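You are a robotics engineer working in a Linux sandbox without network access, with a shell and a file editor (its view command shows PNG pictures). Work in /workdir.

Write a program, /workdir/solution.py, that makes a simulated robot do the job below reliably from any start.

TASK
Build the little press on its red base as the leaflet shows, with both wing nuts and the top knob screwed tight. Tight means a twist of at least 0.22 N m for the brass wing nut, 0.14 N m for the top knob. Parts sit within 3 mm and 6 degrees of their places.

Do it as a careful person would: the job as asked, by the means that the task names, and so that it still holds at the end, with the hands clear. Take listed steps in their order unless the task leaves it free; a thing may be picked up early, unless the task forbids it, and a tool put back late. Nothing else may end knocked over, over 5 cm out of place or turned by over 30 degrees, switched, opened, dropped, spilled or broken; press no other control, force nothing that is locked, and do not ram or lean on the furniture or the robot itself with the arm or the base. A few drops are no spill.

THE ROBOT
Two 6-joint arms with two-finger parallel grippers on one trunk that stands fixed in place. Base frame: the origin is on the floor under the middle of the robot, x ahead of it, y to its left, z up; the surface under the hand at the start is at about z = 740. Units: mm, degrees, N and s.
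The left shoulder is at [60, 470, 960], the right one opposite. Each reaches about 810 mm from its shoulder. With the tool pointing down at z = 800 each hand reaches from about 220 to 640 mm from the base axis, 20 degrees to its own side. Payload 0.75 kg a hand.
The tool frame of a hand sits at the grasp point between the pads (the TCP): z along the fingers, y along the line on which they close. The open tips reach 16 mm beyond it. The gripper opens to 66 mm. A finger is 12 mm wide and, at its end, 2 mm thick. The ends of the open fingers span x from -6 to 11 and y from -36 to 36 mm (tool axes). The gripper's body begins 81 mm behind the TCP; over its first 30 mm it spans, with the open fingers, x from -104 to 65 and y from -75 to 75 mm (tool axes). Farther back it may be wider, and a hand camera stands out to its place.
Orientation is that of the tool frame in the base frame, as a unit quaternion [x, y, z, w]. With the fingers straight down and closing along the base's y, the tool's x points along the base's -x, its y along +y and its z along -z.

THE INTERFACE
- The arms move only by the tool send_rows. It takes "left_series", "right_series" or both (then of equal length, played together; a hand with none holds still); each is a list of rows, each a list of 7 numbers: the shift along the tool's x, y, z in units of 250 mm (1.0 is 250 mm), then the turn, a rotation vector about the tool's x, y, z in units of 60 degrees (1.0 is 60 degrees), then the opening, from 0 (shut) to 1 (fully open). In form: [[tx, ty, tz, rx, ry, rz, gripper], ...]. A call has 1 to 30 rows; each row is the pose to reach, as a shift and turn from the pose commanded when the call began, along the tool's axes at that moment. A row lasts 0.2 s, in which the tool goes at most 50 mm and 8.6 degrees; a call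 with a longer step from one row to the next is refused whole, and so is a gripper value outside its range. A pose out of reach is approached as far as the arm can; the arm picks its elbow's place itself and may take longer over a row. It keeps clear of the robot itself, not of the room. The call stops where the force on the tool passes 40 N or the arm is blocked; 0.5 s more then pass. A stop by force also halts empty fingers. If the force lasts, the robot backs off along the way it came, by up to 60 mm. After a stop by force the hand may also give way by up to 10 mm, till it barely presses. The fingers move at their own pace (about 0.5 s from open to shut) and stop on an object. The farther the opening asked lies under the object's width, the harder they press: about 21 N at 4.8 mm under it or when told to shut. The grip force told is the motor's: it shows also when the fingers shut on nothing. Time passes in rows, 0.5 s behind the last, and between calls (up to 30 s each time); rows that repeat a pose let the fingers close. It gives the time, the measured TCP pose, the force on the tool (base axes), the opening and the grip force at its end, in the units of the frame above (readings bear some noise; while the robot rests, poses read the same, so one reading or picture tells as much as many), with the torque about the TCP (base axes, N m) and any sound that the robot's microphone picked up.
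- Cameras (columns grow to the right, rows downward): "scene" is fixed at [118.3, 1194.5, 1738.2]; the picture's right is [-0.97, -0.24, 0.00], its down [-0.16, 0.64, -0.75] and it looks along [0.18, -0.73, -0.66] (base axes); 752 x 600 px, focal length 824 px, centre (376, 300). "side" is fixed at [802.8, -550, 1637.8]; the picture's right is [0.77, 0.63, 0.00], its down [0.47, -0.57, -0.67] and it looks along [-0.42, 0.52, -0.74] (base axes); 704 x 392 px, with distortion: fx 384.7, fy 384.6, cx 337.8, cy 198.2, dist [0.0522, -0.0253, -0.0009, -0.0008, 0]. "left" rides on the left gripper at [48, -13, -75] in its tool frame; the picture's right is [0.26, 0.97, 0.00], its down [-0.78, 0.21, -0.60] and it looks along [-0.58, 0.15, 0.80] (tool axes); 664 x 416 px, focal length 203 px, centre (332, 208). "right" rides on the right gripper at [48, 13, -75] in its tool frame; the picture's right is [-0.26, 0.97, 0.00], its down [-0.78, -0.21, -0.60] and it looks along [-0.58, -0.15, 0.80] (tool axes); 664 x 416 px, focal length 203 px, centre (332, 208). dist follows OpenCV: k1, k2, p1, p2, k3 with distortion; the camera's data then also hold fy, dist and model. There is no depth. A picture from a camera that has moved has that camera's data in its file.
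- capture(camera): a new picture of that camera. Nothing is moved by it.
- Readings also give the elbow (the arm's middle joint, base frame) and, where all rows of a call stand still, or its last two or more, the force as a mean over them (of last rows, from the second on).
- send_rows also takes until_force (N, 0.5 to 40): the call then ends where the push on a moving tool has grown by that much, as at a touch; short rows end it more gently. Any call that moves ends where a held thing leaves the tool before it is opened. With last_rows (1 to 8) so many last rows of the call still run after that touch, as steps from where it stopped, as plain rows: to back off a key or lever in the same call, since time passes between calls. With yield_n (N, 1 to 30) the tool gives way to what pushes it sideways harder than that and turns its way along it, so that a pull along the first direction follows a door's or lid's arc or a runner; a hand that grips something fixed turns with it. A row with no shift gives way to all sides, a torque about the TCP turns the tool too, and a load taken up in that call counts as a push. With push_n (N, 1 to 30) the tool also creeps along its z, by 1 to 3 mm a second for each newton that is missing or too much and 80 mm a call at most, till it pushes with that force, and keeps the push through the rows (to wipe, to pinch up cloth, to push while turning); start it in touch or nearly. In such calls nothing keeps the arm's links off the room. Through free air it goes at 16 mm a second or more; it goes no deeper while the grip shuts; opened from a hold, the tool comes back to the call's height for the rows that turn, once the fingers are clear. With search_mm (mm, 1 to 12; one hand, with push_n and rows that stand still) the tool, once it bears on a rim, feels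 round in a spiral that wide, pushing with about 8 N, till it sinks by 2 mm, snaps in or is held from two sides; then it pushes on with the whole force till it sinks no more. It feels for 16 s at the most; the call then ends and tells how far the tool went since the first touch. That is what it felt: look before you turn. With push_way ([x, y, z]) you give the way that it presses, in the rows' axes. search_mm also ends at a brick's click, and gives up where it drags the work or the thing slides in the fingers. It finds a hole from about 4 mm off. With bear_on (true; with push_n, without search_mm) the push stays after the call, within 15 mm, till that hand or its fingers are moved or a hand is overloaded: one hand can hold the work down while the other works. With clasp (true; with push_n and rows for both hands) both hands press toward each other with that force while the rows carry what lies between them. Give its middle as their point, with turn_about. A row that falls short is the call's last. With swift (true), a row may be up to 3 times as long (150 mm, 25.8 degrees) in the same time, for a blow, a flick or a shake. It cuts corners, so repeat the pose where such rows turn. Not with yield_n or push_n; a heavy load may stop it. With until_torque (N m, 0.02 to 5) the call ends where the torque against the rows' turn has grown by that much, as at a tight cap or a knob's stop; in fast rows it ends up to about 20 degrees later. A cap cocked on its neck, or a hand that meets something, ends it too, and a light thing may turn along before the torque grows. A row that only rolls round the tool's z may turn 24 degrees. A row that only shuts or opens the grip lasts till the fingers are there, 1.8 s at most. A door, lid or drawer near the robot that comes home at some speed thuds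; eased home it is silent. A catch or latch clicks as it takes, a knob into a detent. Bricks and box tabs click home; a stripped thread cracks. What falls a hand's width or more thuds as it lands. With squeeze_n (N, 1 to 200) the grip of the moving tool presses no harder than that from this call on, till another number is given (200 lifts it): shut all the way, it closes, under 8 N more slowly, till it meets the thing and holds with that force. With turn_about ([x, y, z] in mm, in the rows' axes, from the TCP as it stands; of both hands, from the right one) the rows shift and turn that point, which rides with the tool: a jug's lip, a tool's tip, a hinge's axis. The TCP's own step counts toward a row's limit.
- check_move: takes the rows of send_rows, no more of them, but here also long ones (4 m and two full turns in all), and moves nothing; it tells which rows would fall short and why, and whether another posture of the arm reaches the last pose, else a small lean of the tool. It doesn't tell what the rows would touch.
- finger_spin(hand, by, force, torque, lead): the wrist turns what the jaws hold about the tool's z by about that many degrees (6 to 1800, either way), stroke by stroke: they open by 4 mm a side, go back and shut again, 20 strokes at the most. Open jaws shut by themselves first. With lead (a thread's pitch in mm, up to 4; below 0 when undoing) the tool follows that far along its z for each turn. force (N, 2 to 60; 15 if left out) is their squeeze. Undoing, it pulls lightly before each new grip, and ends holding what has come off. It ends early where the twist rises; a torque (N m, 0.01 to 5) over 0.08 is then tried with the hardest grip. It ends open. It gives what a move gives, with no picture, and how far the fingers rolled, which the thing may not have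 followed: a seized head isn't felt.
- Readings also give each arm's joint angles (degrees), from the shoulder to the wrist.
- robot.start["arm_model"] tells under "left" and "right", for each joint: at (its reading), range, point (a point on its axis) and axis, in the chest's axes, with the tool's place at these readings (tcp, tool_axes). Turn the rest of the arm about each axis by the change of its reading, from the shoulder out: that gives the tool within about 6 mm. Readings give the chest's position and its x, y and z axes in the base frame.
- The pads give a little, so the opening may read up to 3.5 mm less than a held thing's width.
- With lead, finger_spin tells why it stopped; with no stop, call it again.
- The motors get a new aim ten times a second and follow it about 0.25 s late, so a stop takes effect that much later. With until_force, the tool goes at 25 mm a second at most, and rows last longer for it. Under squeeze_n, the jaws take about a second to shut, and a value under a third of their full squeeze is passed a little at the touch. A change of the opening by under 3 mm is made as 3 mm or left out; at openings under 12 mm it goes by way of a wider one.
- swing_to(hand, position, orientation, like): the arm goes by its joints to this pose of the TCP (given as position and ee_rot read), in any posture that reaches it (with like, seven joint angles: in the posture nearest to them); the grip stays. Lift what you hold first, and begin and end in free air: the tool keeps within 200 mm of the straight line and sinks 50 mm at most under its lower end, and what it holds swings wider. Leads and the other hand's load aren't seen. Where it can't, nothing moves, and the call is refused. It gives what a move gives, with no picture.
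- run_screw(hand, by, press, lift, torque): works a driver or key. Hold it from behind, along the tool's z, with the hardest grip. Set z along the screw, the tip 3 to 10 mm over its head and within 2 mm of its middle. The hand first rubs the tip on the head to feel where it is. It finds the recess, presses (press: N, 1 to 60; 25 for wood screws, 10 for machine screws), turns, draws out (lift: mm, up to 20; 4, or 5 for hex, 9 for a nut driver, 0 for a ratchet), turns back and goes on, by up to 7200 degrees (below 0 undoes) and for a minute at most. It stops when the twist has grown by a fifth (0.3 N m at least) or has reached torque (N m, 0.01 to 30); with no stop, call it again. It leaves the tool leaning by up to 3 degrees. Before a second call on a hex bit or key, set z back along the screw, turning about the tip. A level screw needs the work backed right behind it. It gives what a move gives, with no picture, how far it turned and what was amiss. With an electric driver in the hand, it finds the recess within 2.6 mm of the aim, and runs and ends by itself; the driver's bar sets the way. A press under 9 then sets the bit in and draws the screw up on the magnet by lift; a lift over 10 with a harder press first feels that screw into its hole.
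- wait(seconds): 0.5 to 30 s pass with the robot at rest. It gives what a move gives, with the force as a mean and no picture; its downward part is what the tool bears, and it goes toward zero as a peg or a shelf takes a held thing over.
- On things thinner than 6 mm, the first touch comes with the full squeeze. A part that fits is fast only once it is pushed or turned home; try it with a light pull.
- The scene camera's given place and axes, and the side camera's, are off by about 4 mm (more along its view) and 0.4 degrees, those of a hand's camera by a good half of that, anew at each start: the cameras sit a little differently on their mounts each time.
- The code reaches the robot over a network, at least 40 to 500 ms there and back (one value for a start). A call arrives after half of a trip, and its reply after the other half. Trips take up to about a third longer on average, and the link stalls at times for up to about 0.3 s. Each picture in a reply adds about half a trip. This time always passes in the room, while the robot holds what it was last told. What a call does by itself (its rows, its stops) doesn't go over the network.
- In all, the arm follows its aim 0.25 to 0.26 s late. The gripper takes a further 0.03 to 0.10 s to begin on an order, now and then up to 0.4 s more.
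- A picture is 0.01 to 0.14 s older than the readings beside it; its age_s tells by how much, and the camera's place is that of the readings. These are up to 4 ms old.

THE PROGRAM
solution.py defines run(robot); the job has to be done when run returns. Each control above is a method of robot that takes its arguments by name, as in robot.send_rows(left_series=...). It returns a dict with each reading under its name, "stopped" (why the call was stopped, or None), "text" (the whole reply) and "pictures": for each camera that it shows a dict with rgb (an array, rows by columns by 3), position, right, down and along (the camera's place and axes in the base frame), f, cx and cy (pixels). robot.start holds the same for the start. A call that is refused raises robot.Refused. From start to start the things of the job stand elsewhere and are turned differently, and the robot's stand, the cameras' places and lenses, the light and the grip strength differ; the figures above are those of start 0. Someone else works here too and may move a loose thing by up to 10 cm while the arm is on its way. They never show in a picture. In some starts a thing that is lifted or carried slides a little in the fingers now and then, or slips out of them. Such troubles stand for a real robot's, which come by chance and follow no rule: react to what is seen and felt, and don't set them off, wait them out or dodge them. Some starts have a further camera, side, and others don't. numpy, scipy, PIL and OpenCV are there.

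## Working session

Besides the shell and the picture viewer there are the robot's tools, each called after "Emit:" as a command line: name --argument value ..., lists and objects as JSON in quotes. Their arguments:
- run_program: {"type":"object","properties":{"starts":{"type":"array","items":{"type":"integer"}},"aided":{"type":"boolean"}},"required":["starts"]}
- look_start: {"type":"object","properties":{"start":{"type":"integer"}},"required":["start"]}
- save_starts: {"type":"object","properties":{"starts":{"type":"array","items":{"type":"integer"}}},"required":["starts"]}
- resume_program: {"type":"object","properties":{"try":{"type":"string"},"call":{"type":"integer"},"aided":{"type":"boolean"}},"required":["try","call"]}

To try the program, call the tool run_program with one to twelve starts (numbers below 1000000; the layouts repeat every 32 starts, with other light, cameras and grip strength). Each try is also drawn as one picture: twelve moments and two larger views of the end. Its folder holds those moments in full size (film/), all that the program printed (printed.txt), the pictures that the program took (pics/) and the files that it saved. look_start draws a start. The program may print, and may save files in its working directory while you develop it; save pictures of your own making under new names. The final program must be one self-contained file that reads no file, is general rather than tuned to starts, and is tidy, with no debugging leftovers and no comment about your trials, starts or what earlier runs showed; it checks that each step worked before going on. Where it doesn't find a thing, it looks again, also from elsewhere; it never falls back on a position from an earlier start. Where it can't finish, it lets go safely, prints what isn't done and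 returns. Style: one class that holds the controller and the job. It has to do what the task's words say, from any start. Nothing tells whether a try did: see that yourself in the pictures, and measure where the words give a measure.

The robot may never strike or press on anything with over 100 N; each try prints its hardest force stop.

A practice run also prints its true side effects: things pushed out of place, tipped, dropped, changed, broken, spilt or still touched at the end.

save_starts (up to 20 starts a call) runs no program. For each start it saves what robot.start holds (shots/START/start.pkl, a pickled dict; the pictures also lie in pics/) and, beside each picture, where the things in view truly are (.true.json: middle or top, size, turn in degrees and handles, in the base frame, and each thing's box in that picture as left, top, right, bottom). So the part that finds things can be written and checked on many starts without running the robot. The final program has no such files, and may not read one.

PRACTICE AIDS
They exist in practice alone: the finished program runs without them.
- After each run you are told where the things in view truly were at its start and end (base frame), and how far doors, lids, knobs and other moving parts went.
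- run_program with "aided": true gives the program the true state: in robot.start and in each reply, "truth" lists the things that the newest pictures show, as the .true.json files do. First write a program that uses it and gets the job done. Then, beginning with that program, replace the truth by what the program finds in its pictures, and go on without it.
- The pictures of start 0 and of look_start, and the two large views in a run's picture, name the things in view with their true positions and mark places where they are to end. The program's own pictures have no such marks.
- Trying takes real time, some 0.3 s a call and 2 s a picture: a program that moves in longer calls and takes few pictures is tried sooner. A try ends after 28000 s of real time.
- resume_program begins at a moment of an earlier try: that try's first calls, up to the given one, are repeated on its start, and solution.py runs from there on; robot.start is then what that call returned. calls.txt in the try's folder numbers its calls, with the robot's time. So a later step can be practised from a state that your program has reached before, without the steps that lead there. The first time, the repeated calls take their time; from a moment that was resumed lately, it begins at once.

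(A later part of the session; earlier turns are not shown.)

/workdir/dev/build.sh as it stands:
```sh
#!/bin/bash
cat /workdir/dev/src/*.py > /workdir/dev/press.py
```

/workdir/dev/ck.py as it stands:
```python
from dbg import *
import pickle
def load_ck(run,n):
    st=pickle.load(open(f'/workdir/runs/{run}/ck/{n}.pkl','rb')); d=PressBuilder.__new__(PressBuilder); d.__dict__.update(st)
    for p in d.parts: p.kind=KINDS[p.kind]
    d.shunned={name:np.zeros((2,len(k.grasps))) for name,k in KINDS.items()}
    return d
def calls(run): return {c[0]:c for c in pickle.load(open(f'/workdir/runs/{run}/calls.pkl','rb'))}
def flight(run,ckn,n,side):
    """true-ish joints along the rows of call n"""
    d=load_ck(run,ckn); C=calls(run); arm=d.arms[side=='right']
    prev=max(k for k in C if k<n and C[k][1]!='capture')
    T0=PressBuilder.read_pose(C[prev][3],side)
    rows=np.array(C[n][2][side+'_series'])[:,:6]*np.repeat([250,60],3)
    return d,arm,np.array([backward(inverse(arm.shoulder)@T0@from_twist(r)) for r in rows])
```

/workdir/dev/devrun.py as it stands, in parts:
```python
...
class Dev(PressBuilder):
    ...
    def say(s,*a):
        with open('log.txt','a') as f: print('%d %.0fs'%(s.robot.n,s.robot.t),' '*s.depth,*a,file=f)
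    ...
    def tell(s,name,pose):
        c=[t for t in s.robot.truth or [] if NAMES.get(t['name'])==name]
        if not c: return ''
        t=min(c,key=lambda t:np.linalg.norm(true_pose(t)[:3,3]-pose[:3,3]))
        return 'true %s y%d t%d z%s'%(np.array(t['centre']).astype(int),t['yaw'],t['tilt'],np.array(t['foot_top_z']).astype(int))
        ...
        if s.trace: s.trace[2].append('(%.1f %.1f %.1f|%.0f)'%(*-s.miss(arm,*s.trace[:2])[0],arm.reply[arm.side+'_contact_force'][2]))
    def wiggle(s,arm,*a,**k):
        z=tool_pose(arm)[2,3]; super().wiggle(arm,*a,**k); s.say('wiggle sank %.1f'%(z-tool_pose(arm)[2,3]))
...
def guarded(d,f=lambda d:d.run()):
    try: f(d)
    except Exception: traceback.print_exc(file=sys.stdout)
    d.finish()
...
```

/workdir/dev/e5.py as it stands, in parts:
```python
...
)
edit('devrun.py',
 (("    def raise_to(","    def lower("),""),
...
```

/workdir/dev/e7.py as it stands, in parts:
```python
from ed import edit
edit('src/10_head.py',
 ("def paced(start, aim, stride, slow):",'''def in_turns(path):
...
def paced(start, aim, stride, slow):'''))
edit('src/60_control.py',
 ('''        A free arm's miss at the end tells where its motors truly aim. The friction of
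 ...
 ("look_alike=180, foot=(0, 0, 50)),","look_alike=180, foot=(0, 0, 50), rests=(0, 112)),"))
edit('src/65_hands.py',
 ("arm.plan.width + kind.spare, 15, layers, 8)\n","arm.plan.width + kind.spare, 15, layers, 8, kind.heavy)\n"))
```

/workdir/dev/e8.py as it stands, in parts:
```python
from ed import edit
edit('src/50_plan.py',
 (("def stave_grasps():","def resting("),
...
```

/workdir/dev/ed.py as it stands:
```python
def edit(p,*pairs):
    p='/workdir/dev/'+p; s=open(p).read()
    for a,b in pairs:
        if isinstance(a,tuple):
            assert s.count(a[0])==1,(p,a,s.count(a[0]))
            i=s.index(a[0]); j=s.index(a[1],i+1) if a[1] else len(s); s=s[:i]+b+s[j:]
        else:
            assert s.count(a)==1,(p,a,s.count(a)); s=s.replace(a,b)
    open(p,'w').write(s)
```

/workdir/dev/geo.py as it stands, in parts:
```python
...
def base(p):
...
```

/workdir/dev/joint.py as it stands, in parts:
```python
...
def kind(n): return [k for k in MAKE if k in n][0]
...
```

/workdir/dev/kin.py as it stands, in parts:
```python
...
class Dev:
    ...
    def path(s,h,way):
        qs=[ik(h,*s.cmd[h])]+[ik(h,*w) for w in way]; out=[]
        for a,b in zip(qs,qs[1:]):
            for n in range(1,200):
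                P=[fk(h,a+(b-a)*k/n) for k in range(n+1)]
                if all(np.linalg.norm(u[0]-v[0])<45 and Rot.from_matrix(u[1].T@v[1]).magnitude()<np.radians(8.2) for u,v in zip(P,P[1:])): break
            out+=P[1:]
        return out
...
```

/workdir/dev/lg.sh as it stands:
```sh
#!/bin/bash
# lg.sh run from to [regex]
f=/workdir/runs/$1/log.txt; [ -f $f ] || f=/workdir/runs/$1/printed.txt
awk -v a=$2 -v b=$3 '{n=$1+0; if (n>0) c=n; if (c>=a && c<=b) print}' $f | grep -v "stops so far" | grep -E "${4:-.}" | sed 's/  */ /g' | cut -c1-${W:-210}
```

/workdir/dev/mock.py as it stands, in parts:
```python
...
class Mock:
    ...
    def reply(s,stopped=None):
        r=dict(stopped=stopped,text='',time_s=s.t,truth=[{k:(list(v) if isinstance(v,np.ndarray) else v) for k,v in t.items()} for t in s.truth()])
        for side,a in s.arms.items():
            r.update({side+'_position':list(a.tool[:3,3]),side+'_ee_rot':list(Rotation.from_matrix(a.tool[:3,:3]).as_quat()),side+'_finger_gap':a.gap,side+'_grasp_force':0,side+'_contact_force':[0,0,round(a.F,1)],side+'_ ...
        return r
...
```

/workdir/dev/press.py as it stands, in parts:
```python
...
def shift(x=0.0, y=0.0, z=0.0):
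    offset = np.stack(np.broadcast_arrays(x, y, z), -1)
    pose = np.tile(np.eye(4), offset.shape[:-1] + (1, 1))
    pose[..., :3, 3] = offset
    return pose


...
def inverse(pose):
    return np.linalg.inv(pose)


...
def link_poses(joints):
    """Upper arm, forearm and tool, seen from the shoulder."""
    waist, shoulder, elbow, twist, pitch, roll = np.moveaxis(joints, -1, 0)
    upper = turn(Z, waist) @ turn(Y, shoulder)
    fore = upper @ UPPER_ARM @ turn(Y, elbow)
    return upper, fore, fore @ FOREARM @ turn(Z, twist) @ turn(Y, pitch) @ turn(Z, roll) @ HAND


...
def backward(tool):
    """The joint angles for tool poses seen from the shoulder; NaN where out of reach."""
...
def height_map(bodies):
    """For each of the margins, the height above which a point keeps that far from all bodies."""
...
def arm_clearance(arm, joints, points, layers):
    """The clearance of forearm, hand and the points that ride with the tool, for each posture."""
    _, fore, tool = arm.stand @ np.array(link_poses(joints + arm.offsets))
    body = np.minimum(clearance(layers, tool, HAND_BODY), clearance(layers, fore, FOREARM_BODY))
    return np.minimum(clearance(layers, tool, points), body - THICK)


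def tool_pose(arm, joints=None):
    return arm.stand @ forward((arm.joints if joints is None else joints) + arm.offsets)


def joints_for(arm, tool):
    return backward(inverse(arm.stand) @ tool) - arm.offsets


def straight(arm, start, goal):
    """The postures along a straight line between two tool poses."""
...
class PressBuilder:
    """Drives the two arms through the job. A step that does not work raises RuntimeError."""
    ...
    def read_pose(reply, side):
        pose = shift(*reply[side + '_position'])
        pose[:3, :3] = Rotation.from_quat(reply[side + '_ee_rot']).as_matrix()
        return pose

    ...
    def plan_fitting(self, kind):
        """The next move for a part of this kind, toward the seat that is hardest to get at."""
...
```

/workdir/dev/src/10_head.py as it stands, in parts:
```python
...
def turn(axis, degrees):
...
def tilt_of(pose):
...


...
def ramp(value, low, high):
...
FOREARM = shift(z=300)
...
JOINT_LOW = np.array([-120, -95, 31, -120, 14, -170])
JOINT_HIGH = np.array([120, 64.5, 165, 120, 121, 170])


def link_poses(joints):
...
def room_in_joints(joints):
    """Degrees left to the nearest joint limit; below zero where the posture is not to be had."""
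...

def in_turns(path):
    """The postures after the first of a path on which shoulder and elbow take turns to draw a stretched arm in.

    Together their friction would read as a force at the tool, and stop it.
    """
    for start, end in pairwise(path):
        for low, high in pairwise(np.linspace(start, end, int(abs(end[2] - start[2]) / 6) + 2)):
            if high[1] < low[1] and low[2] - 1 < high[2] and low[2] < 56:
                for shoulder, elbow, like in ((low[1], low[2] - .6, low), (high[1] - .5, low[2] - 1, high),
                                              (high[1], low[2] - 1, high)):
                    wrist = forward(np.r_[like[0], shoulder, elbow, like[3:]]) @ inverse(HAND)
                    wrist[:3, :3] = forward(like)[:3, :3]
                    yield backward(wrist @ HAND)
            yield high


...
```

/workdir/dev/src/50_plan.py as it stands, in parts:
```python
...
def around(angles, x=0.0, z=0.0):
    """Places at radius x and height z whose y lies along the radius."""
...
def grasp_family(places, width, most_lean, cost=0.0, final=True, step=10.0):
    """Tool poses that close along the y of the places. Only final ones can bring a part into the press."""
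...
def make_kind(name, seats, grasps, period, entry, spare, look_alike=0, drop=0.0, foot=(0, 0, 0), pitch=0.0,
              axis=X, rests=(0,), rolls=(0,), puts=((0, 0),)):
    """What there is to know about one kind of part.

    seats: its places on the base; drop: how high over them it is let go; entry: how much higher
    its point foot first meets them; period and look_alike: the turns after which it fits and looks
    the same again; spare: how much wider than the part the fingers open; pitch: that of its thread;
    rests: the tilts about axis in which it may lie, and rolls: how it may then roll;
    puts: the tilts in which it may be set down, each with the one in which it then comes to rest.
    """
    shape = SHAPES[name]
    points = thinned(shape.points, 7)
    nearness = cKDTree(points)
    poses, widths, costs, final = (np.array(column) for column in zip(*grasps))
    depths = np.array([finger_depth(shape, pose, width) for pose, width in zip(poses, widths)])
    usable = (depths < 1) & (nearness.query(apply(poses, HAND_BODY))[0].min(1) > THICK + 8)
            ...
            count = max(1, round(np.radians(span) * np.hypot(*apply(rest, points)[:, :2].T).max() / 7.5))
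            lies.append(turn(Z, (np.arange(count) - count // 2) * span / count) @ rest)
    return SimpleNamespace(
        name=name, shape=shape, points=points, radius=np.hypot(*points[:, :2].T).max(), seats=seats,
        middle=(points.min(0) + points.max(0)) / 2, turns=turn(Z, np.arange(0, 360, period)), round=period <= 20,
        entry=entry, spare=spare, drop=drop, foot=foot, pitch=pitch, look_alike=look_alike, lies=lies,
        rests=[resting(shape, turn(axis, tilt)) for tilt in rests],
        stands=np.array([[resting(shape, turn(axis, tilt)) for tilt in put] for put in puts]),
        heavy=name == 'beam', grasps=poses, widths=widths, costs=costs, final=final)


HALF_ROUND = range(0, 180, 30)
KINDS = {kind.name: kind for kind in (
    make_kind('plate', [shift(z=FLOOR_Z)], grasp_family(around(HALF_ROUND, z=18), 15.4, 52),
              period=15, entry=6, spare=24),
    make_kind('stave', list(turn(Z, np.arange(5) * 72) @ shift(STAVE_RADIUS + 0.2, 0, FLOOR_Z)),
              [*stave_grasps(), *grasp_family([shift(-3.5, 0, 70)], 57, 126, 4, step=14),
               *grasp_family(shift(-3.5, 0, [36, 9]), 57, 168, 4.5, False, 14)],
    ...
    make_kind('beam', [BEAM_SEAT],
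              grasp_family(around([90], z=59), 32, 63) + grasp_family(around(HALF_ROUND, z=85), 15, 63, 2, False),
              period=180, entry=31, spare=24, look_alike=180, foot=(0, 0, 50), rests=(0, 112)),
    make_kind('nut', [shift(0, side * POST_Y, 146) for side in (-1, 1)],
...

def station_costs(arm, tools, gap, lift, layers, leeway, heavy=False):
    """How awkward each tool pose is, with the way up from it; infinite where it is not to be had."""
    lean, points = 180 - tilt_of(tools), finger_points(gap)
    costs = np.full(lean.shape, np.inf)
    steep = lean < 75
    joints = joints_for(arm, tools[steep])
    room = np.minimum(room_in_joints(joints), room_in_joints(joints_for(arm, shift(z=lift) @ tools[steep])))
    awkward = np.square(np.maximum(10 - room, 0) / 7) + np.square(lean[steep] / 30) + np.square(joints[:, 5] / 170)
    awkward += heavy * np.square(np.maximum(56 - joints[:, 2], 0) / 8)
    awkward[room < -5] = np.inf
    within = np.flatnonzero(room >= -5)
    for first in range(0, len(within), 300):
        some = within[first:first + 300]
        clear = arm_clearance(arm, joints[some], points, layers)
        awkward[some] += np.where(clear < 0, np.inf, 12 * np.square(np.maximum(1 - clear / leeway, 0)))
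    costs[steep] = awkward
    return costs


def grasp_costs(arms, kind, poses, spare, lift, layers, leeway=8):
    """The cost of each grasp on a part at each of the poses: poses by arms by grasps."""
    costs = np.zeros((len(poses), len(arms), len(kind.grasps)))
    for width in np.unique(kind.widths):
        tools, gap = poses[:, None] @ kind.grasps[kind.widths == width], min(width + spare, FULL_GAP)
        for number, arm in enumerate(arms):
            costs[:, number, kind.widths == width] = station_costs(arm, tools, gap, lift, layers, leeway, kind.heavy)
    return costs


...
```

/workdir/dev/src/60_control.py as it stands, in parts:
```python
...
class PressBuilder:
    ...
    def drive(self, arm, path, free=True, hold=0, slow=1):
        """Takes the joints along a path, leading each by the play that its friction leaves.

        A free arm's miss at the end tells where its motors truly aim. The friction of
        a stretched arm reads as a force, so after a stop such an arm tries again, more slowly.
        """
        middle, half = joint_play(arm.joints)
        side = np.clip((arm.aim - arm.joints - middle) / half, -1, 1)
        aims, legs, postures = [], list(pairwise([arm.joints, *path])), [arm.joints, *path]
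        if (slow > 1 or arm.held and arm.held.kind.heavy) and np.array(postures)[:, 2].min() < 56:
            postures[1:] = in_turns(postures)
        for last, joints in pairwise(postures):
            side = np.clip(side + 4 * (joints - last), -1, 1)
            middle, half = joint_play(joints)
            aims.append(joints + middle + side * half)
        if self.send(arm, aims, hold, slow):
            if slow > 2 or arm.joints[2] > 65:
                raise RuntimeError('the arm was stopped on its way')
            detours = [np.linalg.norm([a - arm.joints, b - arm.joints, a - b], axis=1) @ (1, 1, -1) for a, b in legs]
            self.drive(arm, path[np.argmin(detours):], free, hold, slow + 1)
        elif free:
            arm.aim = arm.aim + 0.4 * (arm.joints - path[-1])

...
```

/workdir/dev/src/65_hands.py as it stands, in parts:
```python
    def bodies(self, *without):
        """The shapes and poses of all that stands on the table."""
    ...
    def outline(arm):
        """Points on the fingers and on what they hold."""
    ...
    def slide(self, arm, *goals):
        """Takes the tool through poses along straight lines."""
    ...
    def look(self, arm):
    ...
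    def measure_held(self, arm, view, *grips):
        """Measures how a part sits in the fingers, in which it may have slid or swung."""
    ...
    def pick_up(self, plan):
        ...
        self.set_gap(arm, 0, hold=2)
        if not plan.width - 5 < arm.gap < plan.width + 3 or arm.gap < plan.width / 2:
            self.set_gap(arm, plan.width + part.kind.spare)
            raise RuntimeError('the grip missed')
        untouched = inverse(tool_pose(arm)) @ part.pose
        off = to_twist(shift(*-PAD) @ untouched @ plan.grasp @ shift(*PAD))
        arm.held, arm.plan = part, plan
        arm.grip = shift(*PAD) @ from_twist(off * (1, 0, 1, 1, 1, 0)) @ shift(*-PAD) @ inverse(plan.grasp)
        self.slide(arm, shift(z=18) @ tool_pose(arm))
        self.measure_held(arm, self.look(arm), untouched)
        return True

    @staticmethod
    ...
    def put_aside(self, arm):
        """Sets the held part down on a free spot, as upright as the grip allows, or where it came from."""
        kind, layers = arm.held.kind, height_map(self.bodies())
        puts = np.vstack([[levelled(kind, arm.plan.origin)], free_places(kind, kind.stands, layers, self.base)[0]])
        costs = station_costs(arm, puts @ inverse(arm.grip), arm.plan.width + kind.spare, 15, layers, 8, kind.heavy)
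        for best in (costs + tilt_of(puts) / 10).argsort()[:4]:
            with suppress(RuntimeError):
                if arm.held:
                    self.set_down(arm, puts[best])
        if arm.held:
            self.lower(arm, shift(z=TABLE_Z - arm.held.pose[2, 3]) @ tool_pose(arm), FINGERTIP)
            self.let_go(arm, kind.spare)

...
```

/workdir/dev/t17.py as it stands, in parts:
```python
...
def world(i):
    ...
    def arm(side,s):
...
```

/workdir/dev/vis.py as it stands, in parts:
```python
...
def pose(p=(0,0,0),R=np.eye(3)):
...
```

```bash
cd /workdir/dev; cat > t67.py <<'E'
from ck import *
import glob,os,re
def G(q,m):
    upper,fore,tool=link_poses(q); e,w=fore[:3,3],(fore@FOREARM)[:3,3]; r=lambda p:np.hypot(*p[:2])/1000
    return 7.8*0.7*r(e)+9.8*r((e+w)/2)+9.8*r(.6*w+.4*tool[:3,3])+m*r(tool[:3,3]), r(tool[:3,3])*1000
rows=[]
for run in sorted(glob.glob('/workdir/runs/02[2-7]_start*')):
    run=os.path.basename(run)
    try: C=calls(run)
    except Exception: continue
    f=f'/workdir/runs/{run}/log.txt'
    L=open(f if os.path.exists(f) else f'/workdir/runs/{run}/printed.txt').read().split('\n')
    held=set(); kind=None; a=None
    for l in L:
        m=re.match(r'(\d+) \d+s\s+(.*)',l)
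        if not m: continue
        n,t=int(m[1]),m[2]
        if t.startswith('> pick_up'): kind=t.split()[2]
        if kind=='beam' and t.startswith('gap 0 '): a=n
        elif a and t.startswith('gap'): held|=set(range(a+1,n)); a=None
    last={}
    for n in sorted(C):
        _,name,kw,r=C[n]
        for side in ('left','right'):
            if side+'_series' not in kw: continue
            sh=shift(60,470*(1 if side=='left' else -1),960); q=backward(inverse(sh)@PressBuilder.read_pose(r,side))
            if side in last and not np.isnan(q).any():
                p=last[side]; up=p[1]-q[1]
                if up>1.5 or (r['stopped'] and '40 N' in r['stopped']): rows.append((n in held,*G(p,3.5*(n in held)),p[1],p[2],p[4],up,bool(r['stopped']),run,n))
            last[side]=q
for h in (True,False):
    R=sorted([r for r in rows if r[0]==h and r[6]>1.5],key=lambda r:-r[1])[:14]
    print('held',h,'moved up:')
    for r in R: print('  G%.1f r%.0f s%.0f e%.0f p%.0f up%.1f'%r[1:7],*r[7:])
    R=sorted([r for r in rows if r[0]==h and r[6]<=1.5],key=lambda r:r[1])
    print(' stuck:',' '.join('%.1f'%r[1] for r in R))
E
python t67.py
```

```text
held True moved up:
  G14.4 r697 s58 e38 p49 up16.6 False 024_start16 333
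  G14.4 r685 s60 e29 p65 up2.4 True 023_start12 322
  G14.2 r676 s56 e27 p68 up4.0 False 025_start46 475
  G14.0 r631 s60 e22 p86 up1.8 True 024_start17 894
  G13.9 r671 s51 e34 p65 up2.2 False 025_start46 477
  G13.9 r650 s54 e49 p55 up10.4 False 025_start34 366
  G13.8 r654 s55 e53 p47 up13.0 False 024_start2 511
  G13.8 r618 s59 e21 p90 up18.9 False 024_start17 896
  G13.8 r591 s62 e35 p83 up14.6 False 024_start3 462
  G13.8 r591 s61 e36 p83 up13.6 False 023_start3 398
  G13.7 r620 s57 e47 p66 up15.1 False 025_start51 268
  G13.7 r664 s47 e46 p57 up1.5 False 025_start46 479
  G13.7 r637 s53 e53 p52 up6.6 False 025_start49 267
  G13.6 r614 s56 e50 p64 up34.4 False 023_start19 272
 stuck: 10.7 13.5 13.8 13.8 13.8 13.9 13.9 13.9 14.1 14.2 14.2 14.2 14.3 14.3 14.3 14.3 14.3 14.3 14.3 14.3 14.3 14.3 14.3 14.3 14.3 14.3 14.3 14.3 14.4 14.4 14.4 14.4 14.5 14.5 14.5 14.5 14.5 14.5 14.5 14.5 14.5 14.5 14.5 14.5 14.5 14.5 14.5 14.6 14.6 14.6 14.6 14.6 14.6 14.6 14.6 14.6 14.6 14.6 14.6 14.6 14.6 14.6 14.7 14.7 14.7 14.7 14.7 14.7 14.7 14.7 14.7 14.8 14.8 14.8
held False moved up:
  G12.4 r730 s67 e32 p39 up11.8 False 023_start16 404
  G12.3 r738 s67 e42 p26 up1.9 False 024_start3 312
  G12.3 r738 s67 e43 p26 up1.9 False 023_start3 317
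  G12.3 r685 s68 e20 p69 up1.7 False 023_start14 197
  G12.2 r730 s65 e41 p32 up10.2 False 023_start16 338
  G12.2 r716 s64 e36 p42 up12.2 False 023_start15 239
  G12.2 r736 s65 e43 p27 up31.0 False 024_start3 314
  G12.2 r737 s65 e43 p27 up29.7 False 023_start3 319
  G12.2 r713 s63 e38 p40 up12.3 False 024_start15 216
  G12.2 r708 s67 e40 p46 up1.7 False 025_start35 59
  G12.2 r683 s66 e31 p61 up9.9 False 023_start14 221
  G12.2 r707 s65 e40 p47 up5.0 False 025_start35 63
  G12.2 r683 s65 e33 p59 up9.1 False 024_start14 209
  G12.1 r656 s67 e21 p76 up23.9 False 024_start12 349
 stuck: 11.0 11.0 11.5 11.8 11.9 11.9 11.9 11.9 11.9 11.9 11.9 12.0 12.2 12.2 12.3
```

```bash
cd /workdir/dev; sed -n 60,145p src/20_shapes.py
```

```text
        sharp=(planes[faces[:, 0], :3] * planes[faces[:, 1], :3]).sum(1) < .88)


FLOOR_Z = 14.0
POST_Y = 88.0
STAVE_RADIUS = 50.0
STAVE_HEIGHT = 80.0


def base_pieces():
    red = arc(69.5, 74.9, FLOOR_Z, 26.2, -172.5, 172.5, 16)
    for slot in range(0, 360, 72):
        red += arc(40.7, 44.7, FLOOR_Z, 19.3, slot - 26.2, slot + 26.2, 6)
        red += arc(55.4, 60.5, FLOOR_Z, 21.5, slot - 26.2, slot + 26.2, 6)
    steel = []
    for side in (-1, 1):
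        red += [box(-15.7, 15.7, side * 65, side * 120.2, 0, 10),
                box(-97.5, -68.5, side * 9.2, side * 12.5, FLOOR_Z, 22.2)]
        steel += [rod(7, 10, 123.7, 16, y=side * POST_Y),
                  lathe([(3.3, 123.7), (3.3, 153), (1.8, 155)], 16, y=side * POST_Y)]
    return ([(piece, RED, SHADE) for piece in red] + [(piece, STEEL) for piece in steel]
            + [(rod(72.4, 0, FLOOR_Z, 32), SHADE), (box(-97.5, -68.5, -12.5, 12.5, 10, FLOOR_Z), SHADE)])


def plate_pieces():
    radii = [ring + side for ring in (31, 26, 21, 16, 11) for side in (0.8, -0.8)]
    holes = [(rod(radius, 2, 3.02 + 0.02 * k, 24), STEEL if k % 2 else HOLE) for k, radius in enumerate(radii)]
    return holes + [(rod(40, 0, 3, 40), STEEL), (rod(4, 3, 13, 16), STEEL), (rod(7.7, 13, 27), STEEL)]


def stave_pieces():
    slats = [(apply(turn(Z, angle), box(45.8, 54, -8.6, 8.6, 0, STAVE_HEIGHT)), WOOD) for angle in (-22.6, 0, 22.6)]
    bands = arc(53.7, 56, 15.5, 24.6, -31.3, 31.3, 6) + arc(53.7, 58.2, 47, 57.8, -31.4, 31.4, 6)
    return [(corners - (STAVE_RADIUS, 0, 0), paint) for corners, paint in slats + [(band, BLACK) for band in bands]]


def beam_pieces():
    holes = [(rod(4, 70.5, 71.55, 16, x=x), BLACK) for x in (-POST_Y, POST_Y)]
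    return holes + [(rod(43.3, 0, 11.5, 32), WOOD), (box(-105, 105, -16, 16, 50.3, 71.5), WOOD),
                    (rod(14.8, 11.5, 17.6), BLACK), (rod(6.5, 17.6, 92.5, 16), STEEL),
                    (apply(turn(Z, 30), rod(13, 71.5, 75, 6)), BRASS), (rod(9.3, 92.5, 96), STEEL),
                    (box(-4.9, 4.9, -4.9, 4.9, 96, 106), STEEL), (lathe([(3, 106), (3, 113), (1.8, 115)], 12), STEEL)]


def wheel_pieces():
    pieces = ring([(37, 0), (37, 11.8), (42.9, 11.8), (45, 9.8), (45, 2), (42.9, 0)], 0, 360, 24)
    for quarter in turn(Z, np.arange(4) * 90):
        pieces += [apply(quarter, box(5.5, 11.7, -11.7, 11.7, 0, 11.8)),
                   apply(quarter @ shift(z=6) @ turn(Y, 90), rod(3.5, 11.7, 38, 12))]
    return [(piece, RED) for piece in pieces]


def nut_pieces():
    wing = [(6.3, 1.75), (17.1, 6.5), (20.5, 12.1), (20.5, 18.6), (17, 22.4), (13.1, 22.1), (9, 15)]
    return [(rod(8.8, 0, 11), BRASS)] + [
        (np.array([[side * x, y, z] for x, z in wing for y in (-1.8, 1.8)]), BRASS) for side in (-1, 1)]


def leaflet_pieces():
    slant = turn(Z, -90) @ turn(X, 60)
    return [(apply(slant, box(-210, 210, low, high, -1, 0)), PAPER) for low, high in pairwise(np.linspace(0, 297, 13))]


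def finger_pieces(gap):
    root = [(18.7, y, -34.9) for y in (7.1, 24.6)]
    wedge = ([(x, y, 16.2) for x in (-1.25, 8.5) for y in (0, 1.6)] + root
             + [(-26.1, y, -52.6) for y in (7, 23)] + [(x, y, -57.5) for x in (-22.7, 20.5) for y in (7.2, 24)])
    knuckle = root + [(17.8 + 9.9 * np.cos(a), y, -49.3 + 9.9 * np.sin(a))
                      for a in np.radians(np.arange(-90, 60, 20)) for y in (7.1, 26)]
    pieces = np.array(wedge), np.array(knuckle), box(-18.5, 20.5, 7.7, 23.7, -80, -57)
    return [((piece + (0, gap / 2, 0)) * (1, side, 1), FINGER) for side in (1, -1) for piece in pieces]


SHAPES = {
    'base': make_shape(base_pieces(), 2.5),
    'leaflet': make_shape(leaflet_pieces(), 10),
    'plate': make_shape(plate_pieces(), 1.5),
    'stave': make_shape(stave_pieces()),
    'hoop': make_shape([(piece, STEEL) for piece in arc(56.5, 59.7, 0, 16, 0, 360, 40)], 3),
    'beam': make_shape(beam_pieces()),
    'nut': make_shape(nut_pieces(), 1.0),
    'wheel': make_shape(wheel_pieces()),
    'knob': make_shape([(rod(13.4, 10.8, 22.2, 24), BLACK), (rod(7, 0, 10.8, 16), BRASS)], 1.0),
}
```

```bash
cd /workdir/dev; python - <<'E'
from ed import edit
edit('src/10_head.py',
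("def in_turns(path):", '''def strain(joints, load):
    """The torque, in N m, that the arm's weight and a load at the tool put on the shoulder."""
    _, fore, tool = link_poses(joints)
    elbow, wrist, tip = (np.hypot(pose[..., X, 3], pose[..., Y, 3]) for pose in (fore, fore @ FOREARM, tool))
    return (10.4 * elbow + 10.8 * wrist + (3.9 + load) * tip) / 1000


def in_turns(path):'''),
("JOINT_HIGH = np.array([120, 64.5, 165, 120, 121, 170])\n","JOINT_HIGH = np.array([120, 64.5, 165, 120, 121, 170])\nMOST_STRAIN = 13.3\n"))
edit('src/50_plan.py',
("grasp_family(around(HALF_ROUND, z=85), 15, 63, 2, False)","grasp_family(around(HALF_ROUND, z=88), 17.5, 63, 2, False)"),
("def station_costs(arm, tools, gap, lift, layers, leeway, heavy=False):","def station_costs(arm, tools, gap, lift, layers, leeway, weight=0.0):"),
("    awkward += heavy * np.square(np.maximum(56 - joints[:, 2], 0) / 8)\n","    awkward += 6 * ramp(strain(joints, weight), MOST_STRAIN - 0.4, MOST_STRAIN + 1.6)\n"),
("layers, leeway, kind.heavy)","layers, leeway, kind.weight)"),
("        heavy=name == 'beam', grasps=poses,","        weight=weight, grasps=poses,"),
("              axis=X, rests=(0,), rolls=(0,), puts=((0, 0),)):","              weight=0.0, axis=X, rests=(0,), rolls=(0,), puts=((0, 0),)):"),
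("foot=(0, 0, 50), rests=(0, 112))","foot=(0, 0, 50), weight=3.5, rests=(0, 112))"),
("    rests: the tilts about axis in which it may lie, and rolls: how it may then roll;","    weight: in N, where it matters; rests: the tilts about axis in which it may lie, and rolls: how it may then roll;"))
edit('src/60_control.py',("arm.held.kind.heavy","arm.held.kind.weight"))
edit('src/65_hands.py',("8, kind.heavy)","8, kind.weight)"),
("""        self.slide(arm, shift(z=18) @ tool_pose(arm))
        self.measure_held(arm, self.look(arm), untouched)
        return True
""","""        self.draw_near(arm)
        self.slide(arm, shift(z=18) @ tool_pose(arm))
        self.measure_held(arm, self.look(arm), untouched)
        return True

    def draw_near(self, arm):
        \"\"\"Slides the gripped part over the free table toward the shoulder, till that is strong enough to lift it.\"\"\"
        tool, weight = tool_pose(arm), arm.held.kind.weight
        if strain(arm.joints, weight) < MOST_STRAIN + 0.3:
            return
        bearings = turn(Z, arm.joints[0] + np.arange(-60, 61, 10))[:, :3, X]
        tools = shift(*np.multiply.outer(np.arange(0, -161, -8), bearings).T) @ tool
        joints = joints_for(arm, tools)
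        clear = arm_clearance(arm, np.nan_to_num(joints).reshape(-1, 6), self.outline(arm), height_map(self.bodies()))
        free = np.logical_and.accumulate((clear.reshape(tools.shape[:2]) > 0) & (room_in_joints(joints) > -6), 1)
        costs = np.maximum(strain(joints, weight), MOST_STRAIN) + np.linalg.norm(tools - tool, axis=(2, 3)) / 1000
        self.slide(arm, tools[np.unravel_index(np.where(free, costs, np.inf).argmin(), costs.shape)])
"""))
E
./build.sh; cat > t68.py <<'E'
from t17 import *
for i in map(int,sys.argv[1:]):
    d=world(i)
    for name in ('plate','stave','hoop'):
        k=KINDS[name]; d.parts=[p for p in d.parts if p.kind is not k]+[SimpleNamespace(kind=k,pose=d.base@s,seat=n,done=True) for n,s in enumerate(k.seats)]
    out=[]
    for _ in range(3):
        p=d.plan_fitting(KINDS['beam']); a=p.arm
        f=lambda T:(lambda q:'G%.1f l%d e%d p%d'%(strain(q,3.5),180-tilt_of(T),q[2],q[4]))(joints_for(a,T))
        out.append('%s w%d c%.1f %s -> %s'%(a.side[0],p.width,p.cost,f(p.part.pose@p.grasp),f(p.target@p.grasp))); p.part.pose=p.rest
        if p.seat is not None: break
    print(i,' | '.join(out))
E
python t68.py $(seq 0 19)
```

```text
0 r w32 c4.2 G13.2 l31 e57 p69 -> G13.2 l31 e60 p52
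1 r w32 c0.7 G13.0 l0 e54 p73 -> G12.6 l0 e54 p81
2 r w32 c5.4 G13.9 l31 e53 p44 -> G12.9 l31 e63 p54
3 r w32 c2.9 G13.6 l10 e43 p75 -> G12.8 l10 e54 p73
4 r w32 c7.6 G13.4 l41 e60 p56 -> G13.4 l41 e61 p48
5 r w32 c4.6 G13.6 l31 e58 p44 -> G12.1 l31 e74 p52
6 r w32 c4.6 G12.0 l31 e76 p62 -> G13.4 l31 e54 p56
7 r w32 c2.4 G11.8 l21 e84 p36 -> G13.4 l21 e49 p67
8 r w32 c0.1 G12.3 l0 e69 p66 -> G12.6 l0 e55 p80
9 r w32 c0.1 G12.8 l0 e59 p71 -> G12.6 l0 e54 p81
10 r w32 c0.2 G10.3 l0 e95 p53 -> G12.3 l0 e60 p77
11 r w32 c0.2 G10.9 l0 e87 p57 -> G10.7 l0 e83 p68
12 r w32 c10.4 G12.5 l41 e83 p17 -> G14.3 l41 e42 p52
13 r w32 c0.4 G10.2 l10 e98 p43 -> G12.9 l10 e53 p72
14 r w17 c32.0 G14.6 l63 e39 p55 -> G10.9 l63 e90 p84 | r w32 c6.6 G8.3 l41 e129 p25 -> G13.7 l41 e54 p55
15 r w32 c1.5 G13.3 l0 e49 p75 -> G10.8 l0 e81 p68
16 r w17 c29.2 G14.6 l52 e48 p19 -> G11.3 l52 e83 p82 | r w32 c9.2 G12.0 l41 e67 p91 -> G14.2 l41 e42 p57
17 r w32 c4.3 G13.2 l31 e68 p32 -> G13.3 l31 e58 p53
18 r w32 c2.1 G9.9 l21 e106 p26 -> G13.2 l21 e52 p66
19 l w32 c5.5 G13.9 l31 e50 p54 -> G11.3 l31 e85 p46
```

```bash
cd /workdir; python - <<'E'
import sys; sys.path.insert(0,'dev')
import os; os.chdir('dev')
from ed import edit
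edit('devrun.py',("    def wiggle(s,arm,*a,**k):","""    def draw_near(s,arm):
        q=arm.joints; T=tool_pose(arm); super().draw_near(arm)
        if arm.joints is not q: s.say('drawn',(tool_pose(arm)-T)[:3,3].round(),'G %.1f -> %.1f'%(strain(q,3.5),strain(arm.joints,3.5)),np.round(arm.reply[arm.side+'_contact_force']),s.tell('beam',arm.held.pose))
    def wiggle(s,arm,*a,**k):"""))
E
cat > solution.py <<'E'
import sys
sys.path.insert(0,'/workdir/dev')
from devrun import *
class Exp(Dev):
    def plan_ahead(s,kind): return None
def run(robot):
    guarded(Exp(robot,limit=500,skip=('plate','stave','hoop','nut','wheel','knob')))
E
```

```text
(no output)
```

Emit:
run_program --starts '[48,46,34,51]' --aided true

```text
start 48: the program ran to its end; ended at 610 s after 235 calls; force stops 33, the hardest at 40 N; side effects: none; picture: runs/028_start48/film.png
truly, at the start (base frame, mm): drain plate middle [629.0, 181.0, 753.0], turned -86.0 degrees; stave panel middle [479.0, 501.0, 780.0], turned -98.0 degrees; stave panel middle [366.0, 400.0, 780.0], turned -34.0 degrees; stave panel middle [346.0, 161.0, 780.0], turned -103.0 degrees; stave panel middle [652.0, 496.0, 780.0], turned 121.0 degrees; stave panel middle [701.0, 322.0, 780.0], turned 29.0 degrees; press hoop middle [436.0, -187.0, 748.0], turned 87.0 degrees; press beam middle [774.0, -270.0, 797.0], turned -7.0 degrees; hand wheel middle [584.0, -208.0, 746.0], turned 63.0 degrees; brass wing nut middle [396.0, -460.0, 749.0], turned 3.0 degrees; brass wing nut middle [620.0, -32.0, 749.0], turned -75.0 degrees; top knob middle [530.0, -342.0, 751.0], turned 32.0 degrees; scrap tray middle [520.0, 1000.0, 754.0], turned -90.0 degrees
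truly, at the end (base frame, mm): drain plate middle [629.0, 181.0, 753.0], turned -86.0 degrees; stave panel middle [479.0, 501.0, 780.0], turned -98.0 degrees; stave panel middle [366.0, 400.0, 780.0], turned -34.0 degrees; stave panel middle [346.0, 161.0, 780.0], turned -103.0 degrees; stave panel middle [652.0, 496.0, 780.0], turned 121.0 degrees; stave panel middle [701.0, 322.0, 780.0], turned 29.0 degrees; press hoop middle [436.0, -187.0, 748.0], turned 87.0 degrees; press beam middle [488.0, -429.0, 798.0], turned 150.0 degrees; hand wheel middle [584.0, -208.0, 746.0], turned 63.0 degrees; brass wing nut middle [396.0, -460.0, 749.0], turned 3.0 degrees; brass wing nut middle [620.0, -32.0, 749.0], turned -75.0 degrees; top knob middle [530.0, -342.0, 751.0], turned 32.0 degrees
beam: the arm was stopped on its way
beam: the arm was stopped on its way
beam: the arm was stopped on its way
Traceback (most recent call last):
  File "/workdir/dev/devrun.py", line 143, in guarded
    try: f(d)
         ~^^^
  File "/workdir/dev/devrun.py", line 142, in <lambda>
    def guarded(d,f=lambda d:d.run()):
                             ~~~~~^^
  File "/workdir/dev/press.py", line 1941, in run
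    self.build()
    ~~~~~~~~~~^^
  File "/workdir/dev/press.py", line 1932, in build
    self.advance(kind)
    ~~~~~~~~~~~~^^^^^^
  File "/workdir/dev/devrun.py", line 135, in advance
    if s.robot.t>s.limit: raise TimeoutError
                          ^^^^^^^^^^^^^^^^^^
TimeoutError

start 46: the program ran to its end; ended at 434 s after 172 calls; force stops 13, the hardest at 40 N; side effects: none; picture: runs/028_start46/film.png
truly, at the start (base frame, mm): drain plate middle [688.0, 270.0, 753.0], turned -48.0 degrees; stave panel middle [473.0, 270.0, 780.0], turned -78.0 degrees; stave panel middle [370.0, 359.0, 780.0], turned -11.0 degrees; stave panel middle [468.0, 203.0, 780.0], turned -75.0 degrees; stave panel middle [425.0, 475.0, 780.0], turned -160.0 degrees; stave panel middle [636.0, 129.0, 780.0], turned -29.0 degrees; press hoop middle [390.0, -281.0, 748.0], turned 163.0 degrees; press beam middle [628.0, -57.0, 797.0], turned -158.0 degrees; hand wheel middle [581.0, -320.0, 746.0], turned 65.0 degrees; brass wing nut middle [443.0, 122.0, 749.0], turned -90.0 degrees; brass wing nut middle [380.0, 7.0, 749.0], turned -88.0 degrees; top knob middle [401.0, -79.0, 751.0], turned 55.0 degrees
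truly, at the end (base frame, mm): drain plate middle [688.0, 270.0, 753.0], turned -48.0 degrees; stave panel middle [473.0, 270.0, 780.0], turned -78.0 degrees; stave panel middle [370.0, 359.0, 780.0], turned -11.0 degrees; stave panel middle [468.0, 203.0, 780.0], turned -75.0 degrees; stave panel middle [425.0, 475.0, 780.0], turned -160.0 degrees; stave panel middle [636.0, 129.0, 780.0], turned -29.0 degrees; press hoop middle [390.0, -281.0, 748.0], turned 163.0 degrees; press beam middle [511.0, 0.0, 871.0], turned -90.0 degrees; hand wheel middle [581.0, -320.0, 746.0], turned 65.0 degrees; brass wing nut middle [443.0, 122.0, 749.0], turned -90.0 degrees; brass wing nut middle [380.0, 7.0, 749.0], turned -88.0 degrees; top knob middle [401.0, -79.0, 751.0], turned 55.0 degrees
beam: the arm was stopped on its way
The press is built.

start 34: the program ran to its end; ended at 215 s after 96 calls; force stops 0; side effects: none; picture: runs/028_start34/film.png
truly, at the start (base frame, mm): drain plate middle [536.0, 360.0, 753.0], turned -14.0 degrees; stave panel middle [598.0, 115.0, 780.0], turned -53.0 degrees; stave panel middle [514.0, 226.0, 780.0], turned -134.0 degrees; stave panel middle [434.0, 336.0, 780.0], turned 130.0 degrees; stave panel middle [584.0, -65.0, 780.0], turned 66.0 degrees; stave panel middle [306.0, 382.0, 780.0], turned 40.0 degrees; press hoop middle [364.0, -329.0, 748.0], turned -100.0 degrees; press beam middle [706.0, -339.0, 797.0], turned 37.0 degrees; hand wheel middle [530.0, -299.0, 746.0], turned -98.0 degrees; brass wing nut middle [328.0, 107.0, 749.0], turned 127.0 degrees; brass wing nut middle [479.0, -216.0, 749.0], turned 11.0 degrees; top knob middle [480.0, -405.0, 751.0], turned -171.0 degrees
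truly, at the end (base frame, mm): drain plate middle [536.0, 360.0, 753.0], turned -14.0 degrees; stave panel middle [598.0, 115.0, 780.0], turned -53.0 degrees; stave panel middle [514.0, 226.0, 780.0], turned -134.0 degrees; stave panel middle [434.0, 336.0, 780.0], turned 130.0 degrees; stave panel middle [584.0, -65.0, 780.0], turned 66.0 degrees; stave panel middle [306.0, 382.0, 780.0], turned 40.0 degrees; press hoop middle [364.0, -329.0, 748.0], turned -100.0 degrees; press beam middle [461.0, 0.0, 871.0], turned 90.0 degrees; hand wheel middle [530.0, -299.0, 746.0], turned -98.0 degrees; brass wing nut middle [328.0, 107.0, 749.0], turned 127.0 degrees; brass wing nut middle [479.0, -216.0, 749.0], turned 11.0 degrees; top knob middle [480.0, -405.0, 751.0], turned -171.0 degrees
The press is built.

start 51: the program ran to its end; ended at 236 s after 91 calls; force stops 0; side effects: none; picture: runs/028_start51/film.png
truly, at the start (base frame, mm): drain plate middle [542.0, 407.0, 753.0], turned 81.0 degrees; stave panel middle [407.0, 229.0, 780.0], turned -151.0 degrees; stave panel middle [294.0, 142.0, 780.0], turned 123.0 degrees; stave panel middle [428.0, 453.0, 780.0], turned 9.0 degrees; stave panel middle [309.0, 390.0, 780.0], turned -81.0 degrees; stave panel middle [295.0, 286.0, 780.0], turned -91.0 degrees; press hoop middle [344.0, -260.0, 748.0], turned -106.0 degrees; press beam middle [567.0, 73.0, 797.0], turned 99.0 degrees; hand wheel middle [556.0, -447.0, 746.0], turned 60.0 degrees; brass wing nut middle [277.0, 29.0, 749.0], turned 13.0 degrees; brass wing nut middle [457.0, 134.0, 749.0], turned -133.0 degrees; top knob middle [253.0, -111.0, 751.0], turned 141.0 degrees
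truly, at the end (base frame, mm): drain plate middle [542.0, 407.0, 753.0], turned 81.0 degrees; stave panel middle [407.0, 229.0, 780.0], turned -151.0 degrees; stave panel middle [294.0, 142.0, 780.0], turned 123.0 degrees; stave panel middle [428.0, 453.0, 780.0], turned 9.0 degrees; stave panel middle [309.0, 390.0, 780.0], turned -81.0 degrees; stave panel middle [295.0, 286.0, 780.0], turned -91.0 degrees; press hoop middle [344.0, -260.0, 748.0], turned -106.0 degrees; press beam middle [411.0, 50.0, 871.0], turned 90.0 degrees; hand wheel middle [556.0, -447.0, 746.0], turned 60.0 degrees; brass wing nut middle [277.0, 29.0, 749.0], turned 13.0 degrees; brass wing nut middle [457.0, 134.0, 749.0], turned -133.0 degrees; top knob middle [253.0, -111.0, 751.0], turned 141.0 degrees
The press is built.
```

```bash
cd /workdir/dev; for s in 48 46 34 51; do W=170 ./lg.sh 028_start$s 45 140 'pick_up beam|drawn|gap 0|!!|in hand|lies' | head -16; echo; done; python t61.py 028_start48 56 70 right | cut -c1-150;  python t61.py 028_start46 55 72 right | cut -c1-150
```

```text
49 133s > pick_up beam right cost 30.4 seat None lean 52 52 w18 [775.7 -268.6 739.8 y-7 t0] -> [551.5 -449.9 740.0 y30 t0] cpu 0
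51 156s lies [776.7 -269.5 740.4 y-7 t0] contrast 0.00
60 168s gap 0 -> 17.4 force 27.2
63 174s !! pick_up the arm was stopped on its way
104 264s > pick_up beam right cost 12.8 seat 0 lean 41 41 w32 [703.3 -279.5 739.6 y3 t0] -> [511.5 50.1 814.0 y90 t0] cpu 0
106 277s lies [704.2 -278.7 739.8 y3 t1] contrast 0.00
114 286s gap 0 -> 31.6 force 27.2
116 287s in hand [ 1.3 -0.1 0.2 -0.3 0.8 0.2]
120 305s in hand [ 1.9 -0.1 0.4 -0.2 1.6 0.4]
122 309s in hand [ 2.5 -0. 1. -0.5 1.7 0. ]
125 317s !! fit_in the arm was stopped on its way
136 371s in hand [ 4.4 0. 2.2 -0.5 0.2 0.6]

48 144s > pick_up beam right cost 23.2 seat 0 lean 31 31 w32 [628.3 -58.9 739.5 y22 t0] -> [511.8 -1.1 814.0 y90 t0] cpu 0
50 176s lies [628.8 -58.9 739.8 y22 t0] contrast 0.00
64 196s gap 0 -> 31.7 force 27.3
67 204s !! pick_up the arm was stopped on its way
89 302s in hand [-0.1 -0.1 -2.1 -0.1 -8.4 -0.1]
127 366s > pick_up beam right cost 6.6 seat 0 lean 42 41 w32 [674.2 -441.3 738.1 y30 t0] -> [511.8 -1.1 814.0 y90 t0] cpu 0
129 375s lies [673.1 -442.9 738.0 y30 t1] contrast 0.00
136 384s gap 0 -> 31.7 force 26.9
138 385s in hand [ 1.1 -0.1 1.4 -0.7 1.1 -0.5]

51 137s > pick_up beam right cost 5.4 seat 0 lean 31 31 w32 [709.2 -328.3 739.9 y37 t0] -> [462.9 8.8 814.0 y90 t0] cpu 0
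53 167s lies [710.2 -329.1 740.3 y37 t0] contrast 0.00
60 175s gap 0 -> 31.8 force 24.7
61 178s drawn [-23. -0. 0.] G 13.9 -> 13.3 [21. 2. -6.] true [ 683 -339 798] y36 t0 z[740 855]
63 178s in hand [-0.5 0.1 -0.6 0.1 -0.2 0.1]
65 184s in hand [-0.4 0. -0.7 0.3 -0.2 0. ]
67 186s in hand [-0.4 0. -0.6 0.3 -0.2 0. ]

49 145s > pick_up beam left cost 6.1 seat 0 lean 31 31 w32 [569.8 76.4 739.2 y-81 t0] -> [412.8 53.9 814.0 y-90 t0] cpu 0
51 172s lies [568.9 77.9 738.7 y-81 t0] contrast 0.00
57 182s gap 0 -> 31.5 force 33.3
58 187s drawn [-15. 26. -0.] G 13.9 -> 13.3 [ 22. -13. -6.] true [552 99 798] y100 t0 z[740 855]
60 188s in hand [ 1.1 -0. 1.2 0.3 0.4 -0.1]
62 194s in hand [1. 0. 1.3 0.1 0.3 0.1]
64 197s in hand [1.1 0. 1.2 0. 0.3 0.1]

56 1 [ 13.4  60.3  47.6  21.   20.4 -23.1] F [-9. -2.  5.] |10| tau [ 0.7 -2.3  0.  -0.   0.7]  [ 768. -275.  844.]
57 1 [ 13.6  60.3  47.7  19.1  20.  -21.1] F [ 0. -1.  4.] |3| tau [-0.8 -2.5 -1.4  0.1 -0.3]  [ 768. -276.  844.]
58 1 [ 13.6  60.3  47.8  19.5  19.9 -21.6] F [ 1. -1.  4.] |3| tau [-0.8 -2.4 -1.5 -0.  -0.4]  [ 769. -276.  844.]
59 1 [ 13.5  60.6  47.5  20.1  20.7 -22.4] F [-9. -2.  4.] |9| tau [ 0.5 -1.9  0.1  0.1  0.5]  [ 767. -275.  840.]
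60 3 [ 13.5  60.6  47.6  20.   20.6 -22.4] F [-9. -2.  4.] |10| tau [ 0.5 -2.5 -0.3 -0.1  0.2]  [ 767. -276.  840.]
61 30 [ 13.5  60.4  46.3  16.7  25.1 -18.8] F [-2.  0. -2.] |2| tau [0.5 1.  0.7 0.1 0.2] stopped in row 8 ( [ 762. -277.  840.]
62 30 [ 13.5  60.4  45.1  16.6  26.8 -18.8] F [-5. -2.  0.] |4| tau [-0.   0.5  1.1 -0.1  0.9] stopped in row 7 ( [ 762. -275.  845.]
63 30 [ 13.5  60.3  43.   15.5  29.2 -17.9] F [-12.  -1.  -1.] |11| tau [1.2 1.8 2.6 0.1 1.6] stopped in row 9 ( [ 765. -275.  857.]
64 6 [ 13.5  60.3  42.7  14.9  30.6 -17.2] F [-6. -1.  1.] |6| tau [ 0.6  0.   1.  -0.1  0.9] stopped in row 6 ( [ 762. -275.  854.]
65 20 [ 13.4  60.2  42.   14.7  31.6 -17.1] F [ 9.  2. -1.] |9| tau [-0.  -0.  -1.1 -0.1 -0.8] stopped in row 7 ( [ 762. -275.  858.]
66 30 [ 13.5  60.1  40.2  13.9  33.1 -16.1] F [8. 1. 0.] |8| tau [-0.5 -0.7 -1.3 -0.1 -0.9] stopped in row 13  [ 765. -274.  870.]
67 30 [ 13.4  60.1  39.1  12.9  37.7 -15. ] F [-25.  -6.  -2.] |26| tau [ 0.3  3.6  5.6 -0.2  3.9] stopped in row 6 ( [ 757. -275.  867.]
68 30 [ 13.5  60.   38.1  12.2  39.3 -14.2] F [-5. -1. -2.] |5| tau [ 0.5  2.2  2.1 -0.1  1.3] stopped in row 7 ( [ 756. -276.  871.]
69 30 [ 13.5  60.   36.1  11.5  42.2 -13.3] F [ 5.  1. -1.] |5| tau [-0.1  0.3 -0.5 -0.  -0.6] stopped in row 12  [ 755. -276.  879.]
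55 2 [ 38.6  68.2  29.  -10.5  53.9  18.8] F [14. 11.  0.] |18| tau [ 0.1 -2.7 -3.6 -0.  -2.9]  [622. -59. 806.]
56 4 [ 38.4  67.2  28.6 -10.2  53.8  18.6] F [ 1. -0.  5.] |5| tau [-0.6 -3.5 -1.9 -0.3 -0.3]  [626. -57. 820.]
57 1 [ 38.4  67.4  29.4 -10.2  53.3  19. ] F [-7. -6.  3.] |9| tau [-0.4 -0.9  0.5 -0.2  1.1]  [624. -58. 813.]
58 1 [ 38.5  67.8  29.4 -10.3  53.4  19.1] F [-21. -16.   4.] |26| tau [-0.5  1.4  4.1 -0.   4.3]  [623. -59. 809.]
59 1 [ 38.5  68.2  28.9 -10.3  52.9  19. ] F [-23. -17.   2.] |28| tau [-0.4  2.7  4.9  0.2  4.5]  [625. -58. 808.]
60 4 [ 38.5  67.8  27.9 -10.5  54.6  19. ] F [4. 3. 4.] |6| tau [ 0.2 -3.  -2.1  0.1 -0.8]  [625. -59. 817.]
61 1 [ 38.5  67.6  28.7 -10.1  53.7  18.9] F [2. 2. 5.] |5| tau [ 0.2 -3.4 -2.1 -0.2 -0.6]  [624. -57. 815.]
62 1 [ 38.5  68.   28.8 -10.1  53.6  18.9] F [-9. -7.  3.] |11| tau [-0.2 -0.   1.5 -0.1  2. ]  [623. -58. 809.]
63 1 [ 38.5  68.1  28.8 -10.3  52.9  19. ] F [-8. -7.  4.] |11| tau [-0.9 -1.   0.9 -0.1  1.8]  [625. -58. 809.]
64 3 [ 38.4  68.5  28.1 -10.1  53.2  18.6] F [4. 3. 6.] |7| tau [ 0.3 -4.1 -2.7 -0.  -0.9]  [626. -57. 809.]
65 30 [38.3 68.6 27.3 -9.4 55.6 17.8] F [22. 17.  1.] |27| tau [ 0.5 -4.5 -5.7 -0.  -4.7] stopped in row 6 ( [622. -60. 810.]
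66 30 [38.1 69.2 24.9 -9.1 58.9 17. ] F [-4. -4. -3.] |6| tau [-0.5  2.8  2.2 -0.1  1.2] stopped in row 12  [621. -64. 813.]
67 30 [38.1 69.7 24.1 -8.6 59.7 16.6] F [20. 16.  0.] |25| tau [ 0.8 -4.  -5.1  0.  -4.5] stopped in row 11  [620. -64. 811.]
68 30 [36.  69.4 22.4 -7.9 63.5 15.3] F [-16. -12.  -1.] |19| tau [-0.6  4.1  4.6 -0.1  4. ] stopped in row 7 ( [629. -87. 819.]
69 30 [34.5 69.6 21.8 -7.3 65.6 14.4] F [-14. -10.  -3.] |17| tau [-0.6  4.3  4.2  0.1  3.2] stopped in row 11  [ 634. -104.  818.]
70 30 [34.  70.  21.8 -7.  66.1 14. ] F [8. 6. 0.] |10| tau [ 0.4 -1.5 -1.8  0.2 -1.6] stopped in row 12  [ 634. -110.  813.]
71 30 [34.1 71.2 18.4 -6.7 71.7 13.5] F [ 2.  2. -1.] |2| tau [ 0.3  0.6  0.3  0.  -0. ] stopped in row 7 ( [ 625. -114.  814.]Traceback (most recent call last):
  File "/workdir/dev/t61.py", line 12, in <module>
    print(C[321][3]['stopped'])
          ~^^^^^
KeyError: 321
Traceback (most recent call last):
  File "/workdir/dev/t61.py", line 12, in <module>
    print(C[321][3]['stopped'])
          ~^^^^^
KeyError: 321
```

```bash
cd /workdir/dev; sed -i '$d' t61.py; python - <<'E'
from ed import edit
edit('src/50_plan.py',
("    awkward += 6 * ramp(strain(joints, weight), MOST_STRAIN - 0.4, MOST_STRAIN + 1.6)\n",
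"""    if weight:
        awkward += 6 * ramp(strain(joints, weight), MOST_STRAIN - 0.4, MOST_STRAIN + 1.6)
        awkward += np.square(np.maximum(52 - joints[:, 2], 0) / 5)
"""))
edit('src/60_control.py',("if (slow > 1 or arm.held and arm.held.kind.weight) and np.array(postures)[:, 2].min() < 56:","if free and (slow > 1 or arm.held and arm.held.kind.weight) and np.array(postures)[:, 2].min() < 56:"))
edit('src/65_hands.py',
("""        self.slide(arm, tools[np.unravel_index(np.where(free, costs, np.inf).argmin(), costs.shape)])
""","""        goal = tools[np.unravel_index(np.where(free, costs, np.inf).argmin(), costs.shape)]
        self.drive(arm, straight(arm, tool, goal), free=False, slow=2)
"""))
E
./build.sh; python t68.py 2 3 12 14 16 19
```

```text
2 r w32 c5.4 G13.9 l31 e53 p44 -> G12.9 l31 e63 p54
3 r w32 c3.1 G13.5 l21 e50 p69 -> G12.4 l21 e66 p60
12 r w32 c13.8 G12.5 l41 e83 p17 -> G14.3 l41 e42 p52
14 r w17 c34.3 G14.3 l42 e50 p34 -> G11.9 l42 e87 p28 | r w32 c6.8 G12.9 l41 e68 p55 -> G13.7 l41 e54 p55
16 r w17 c33.6 G14.6 l52 e48 p19 -> G11.3 l52 e83 p82 | r w32 c13.2 G12.0 l41 e67 p91 -> G14.2 l41 e42 p57
19 l w32 c5.6 G13.9 l31 e50 p54 -> G11.3 l31 e85 p46
```

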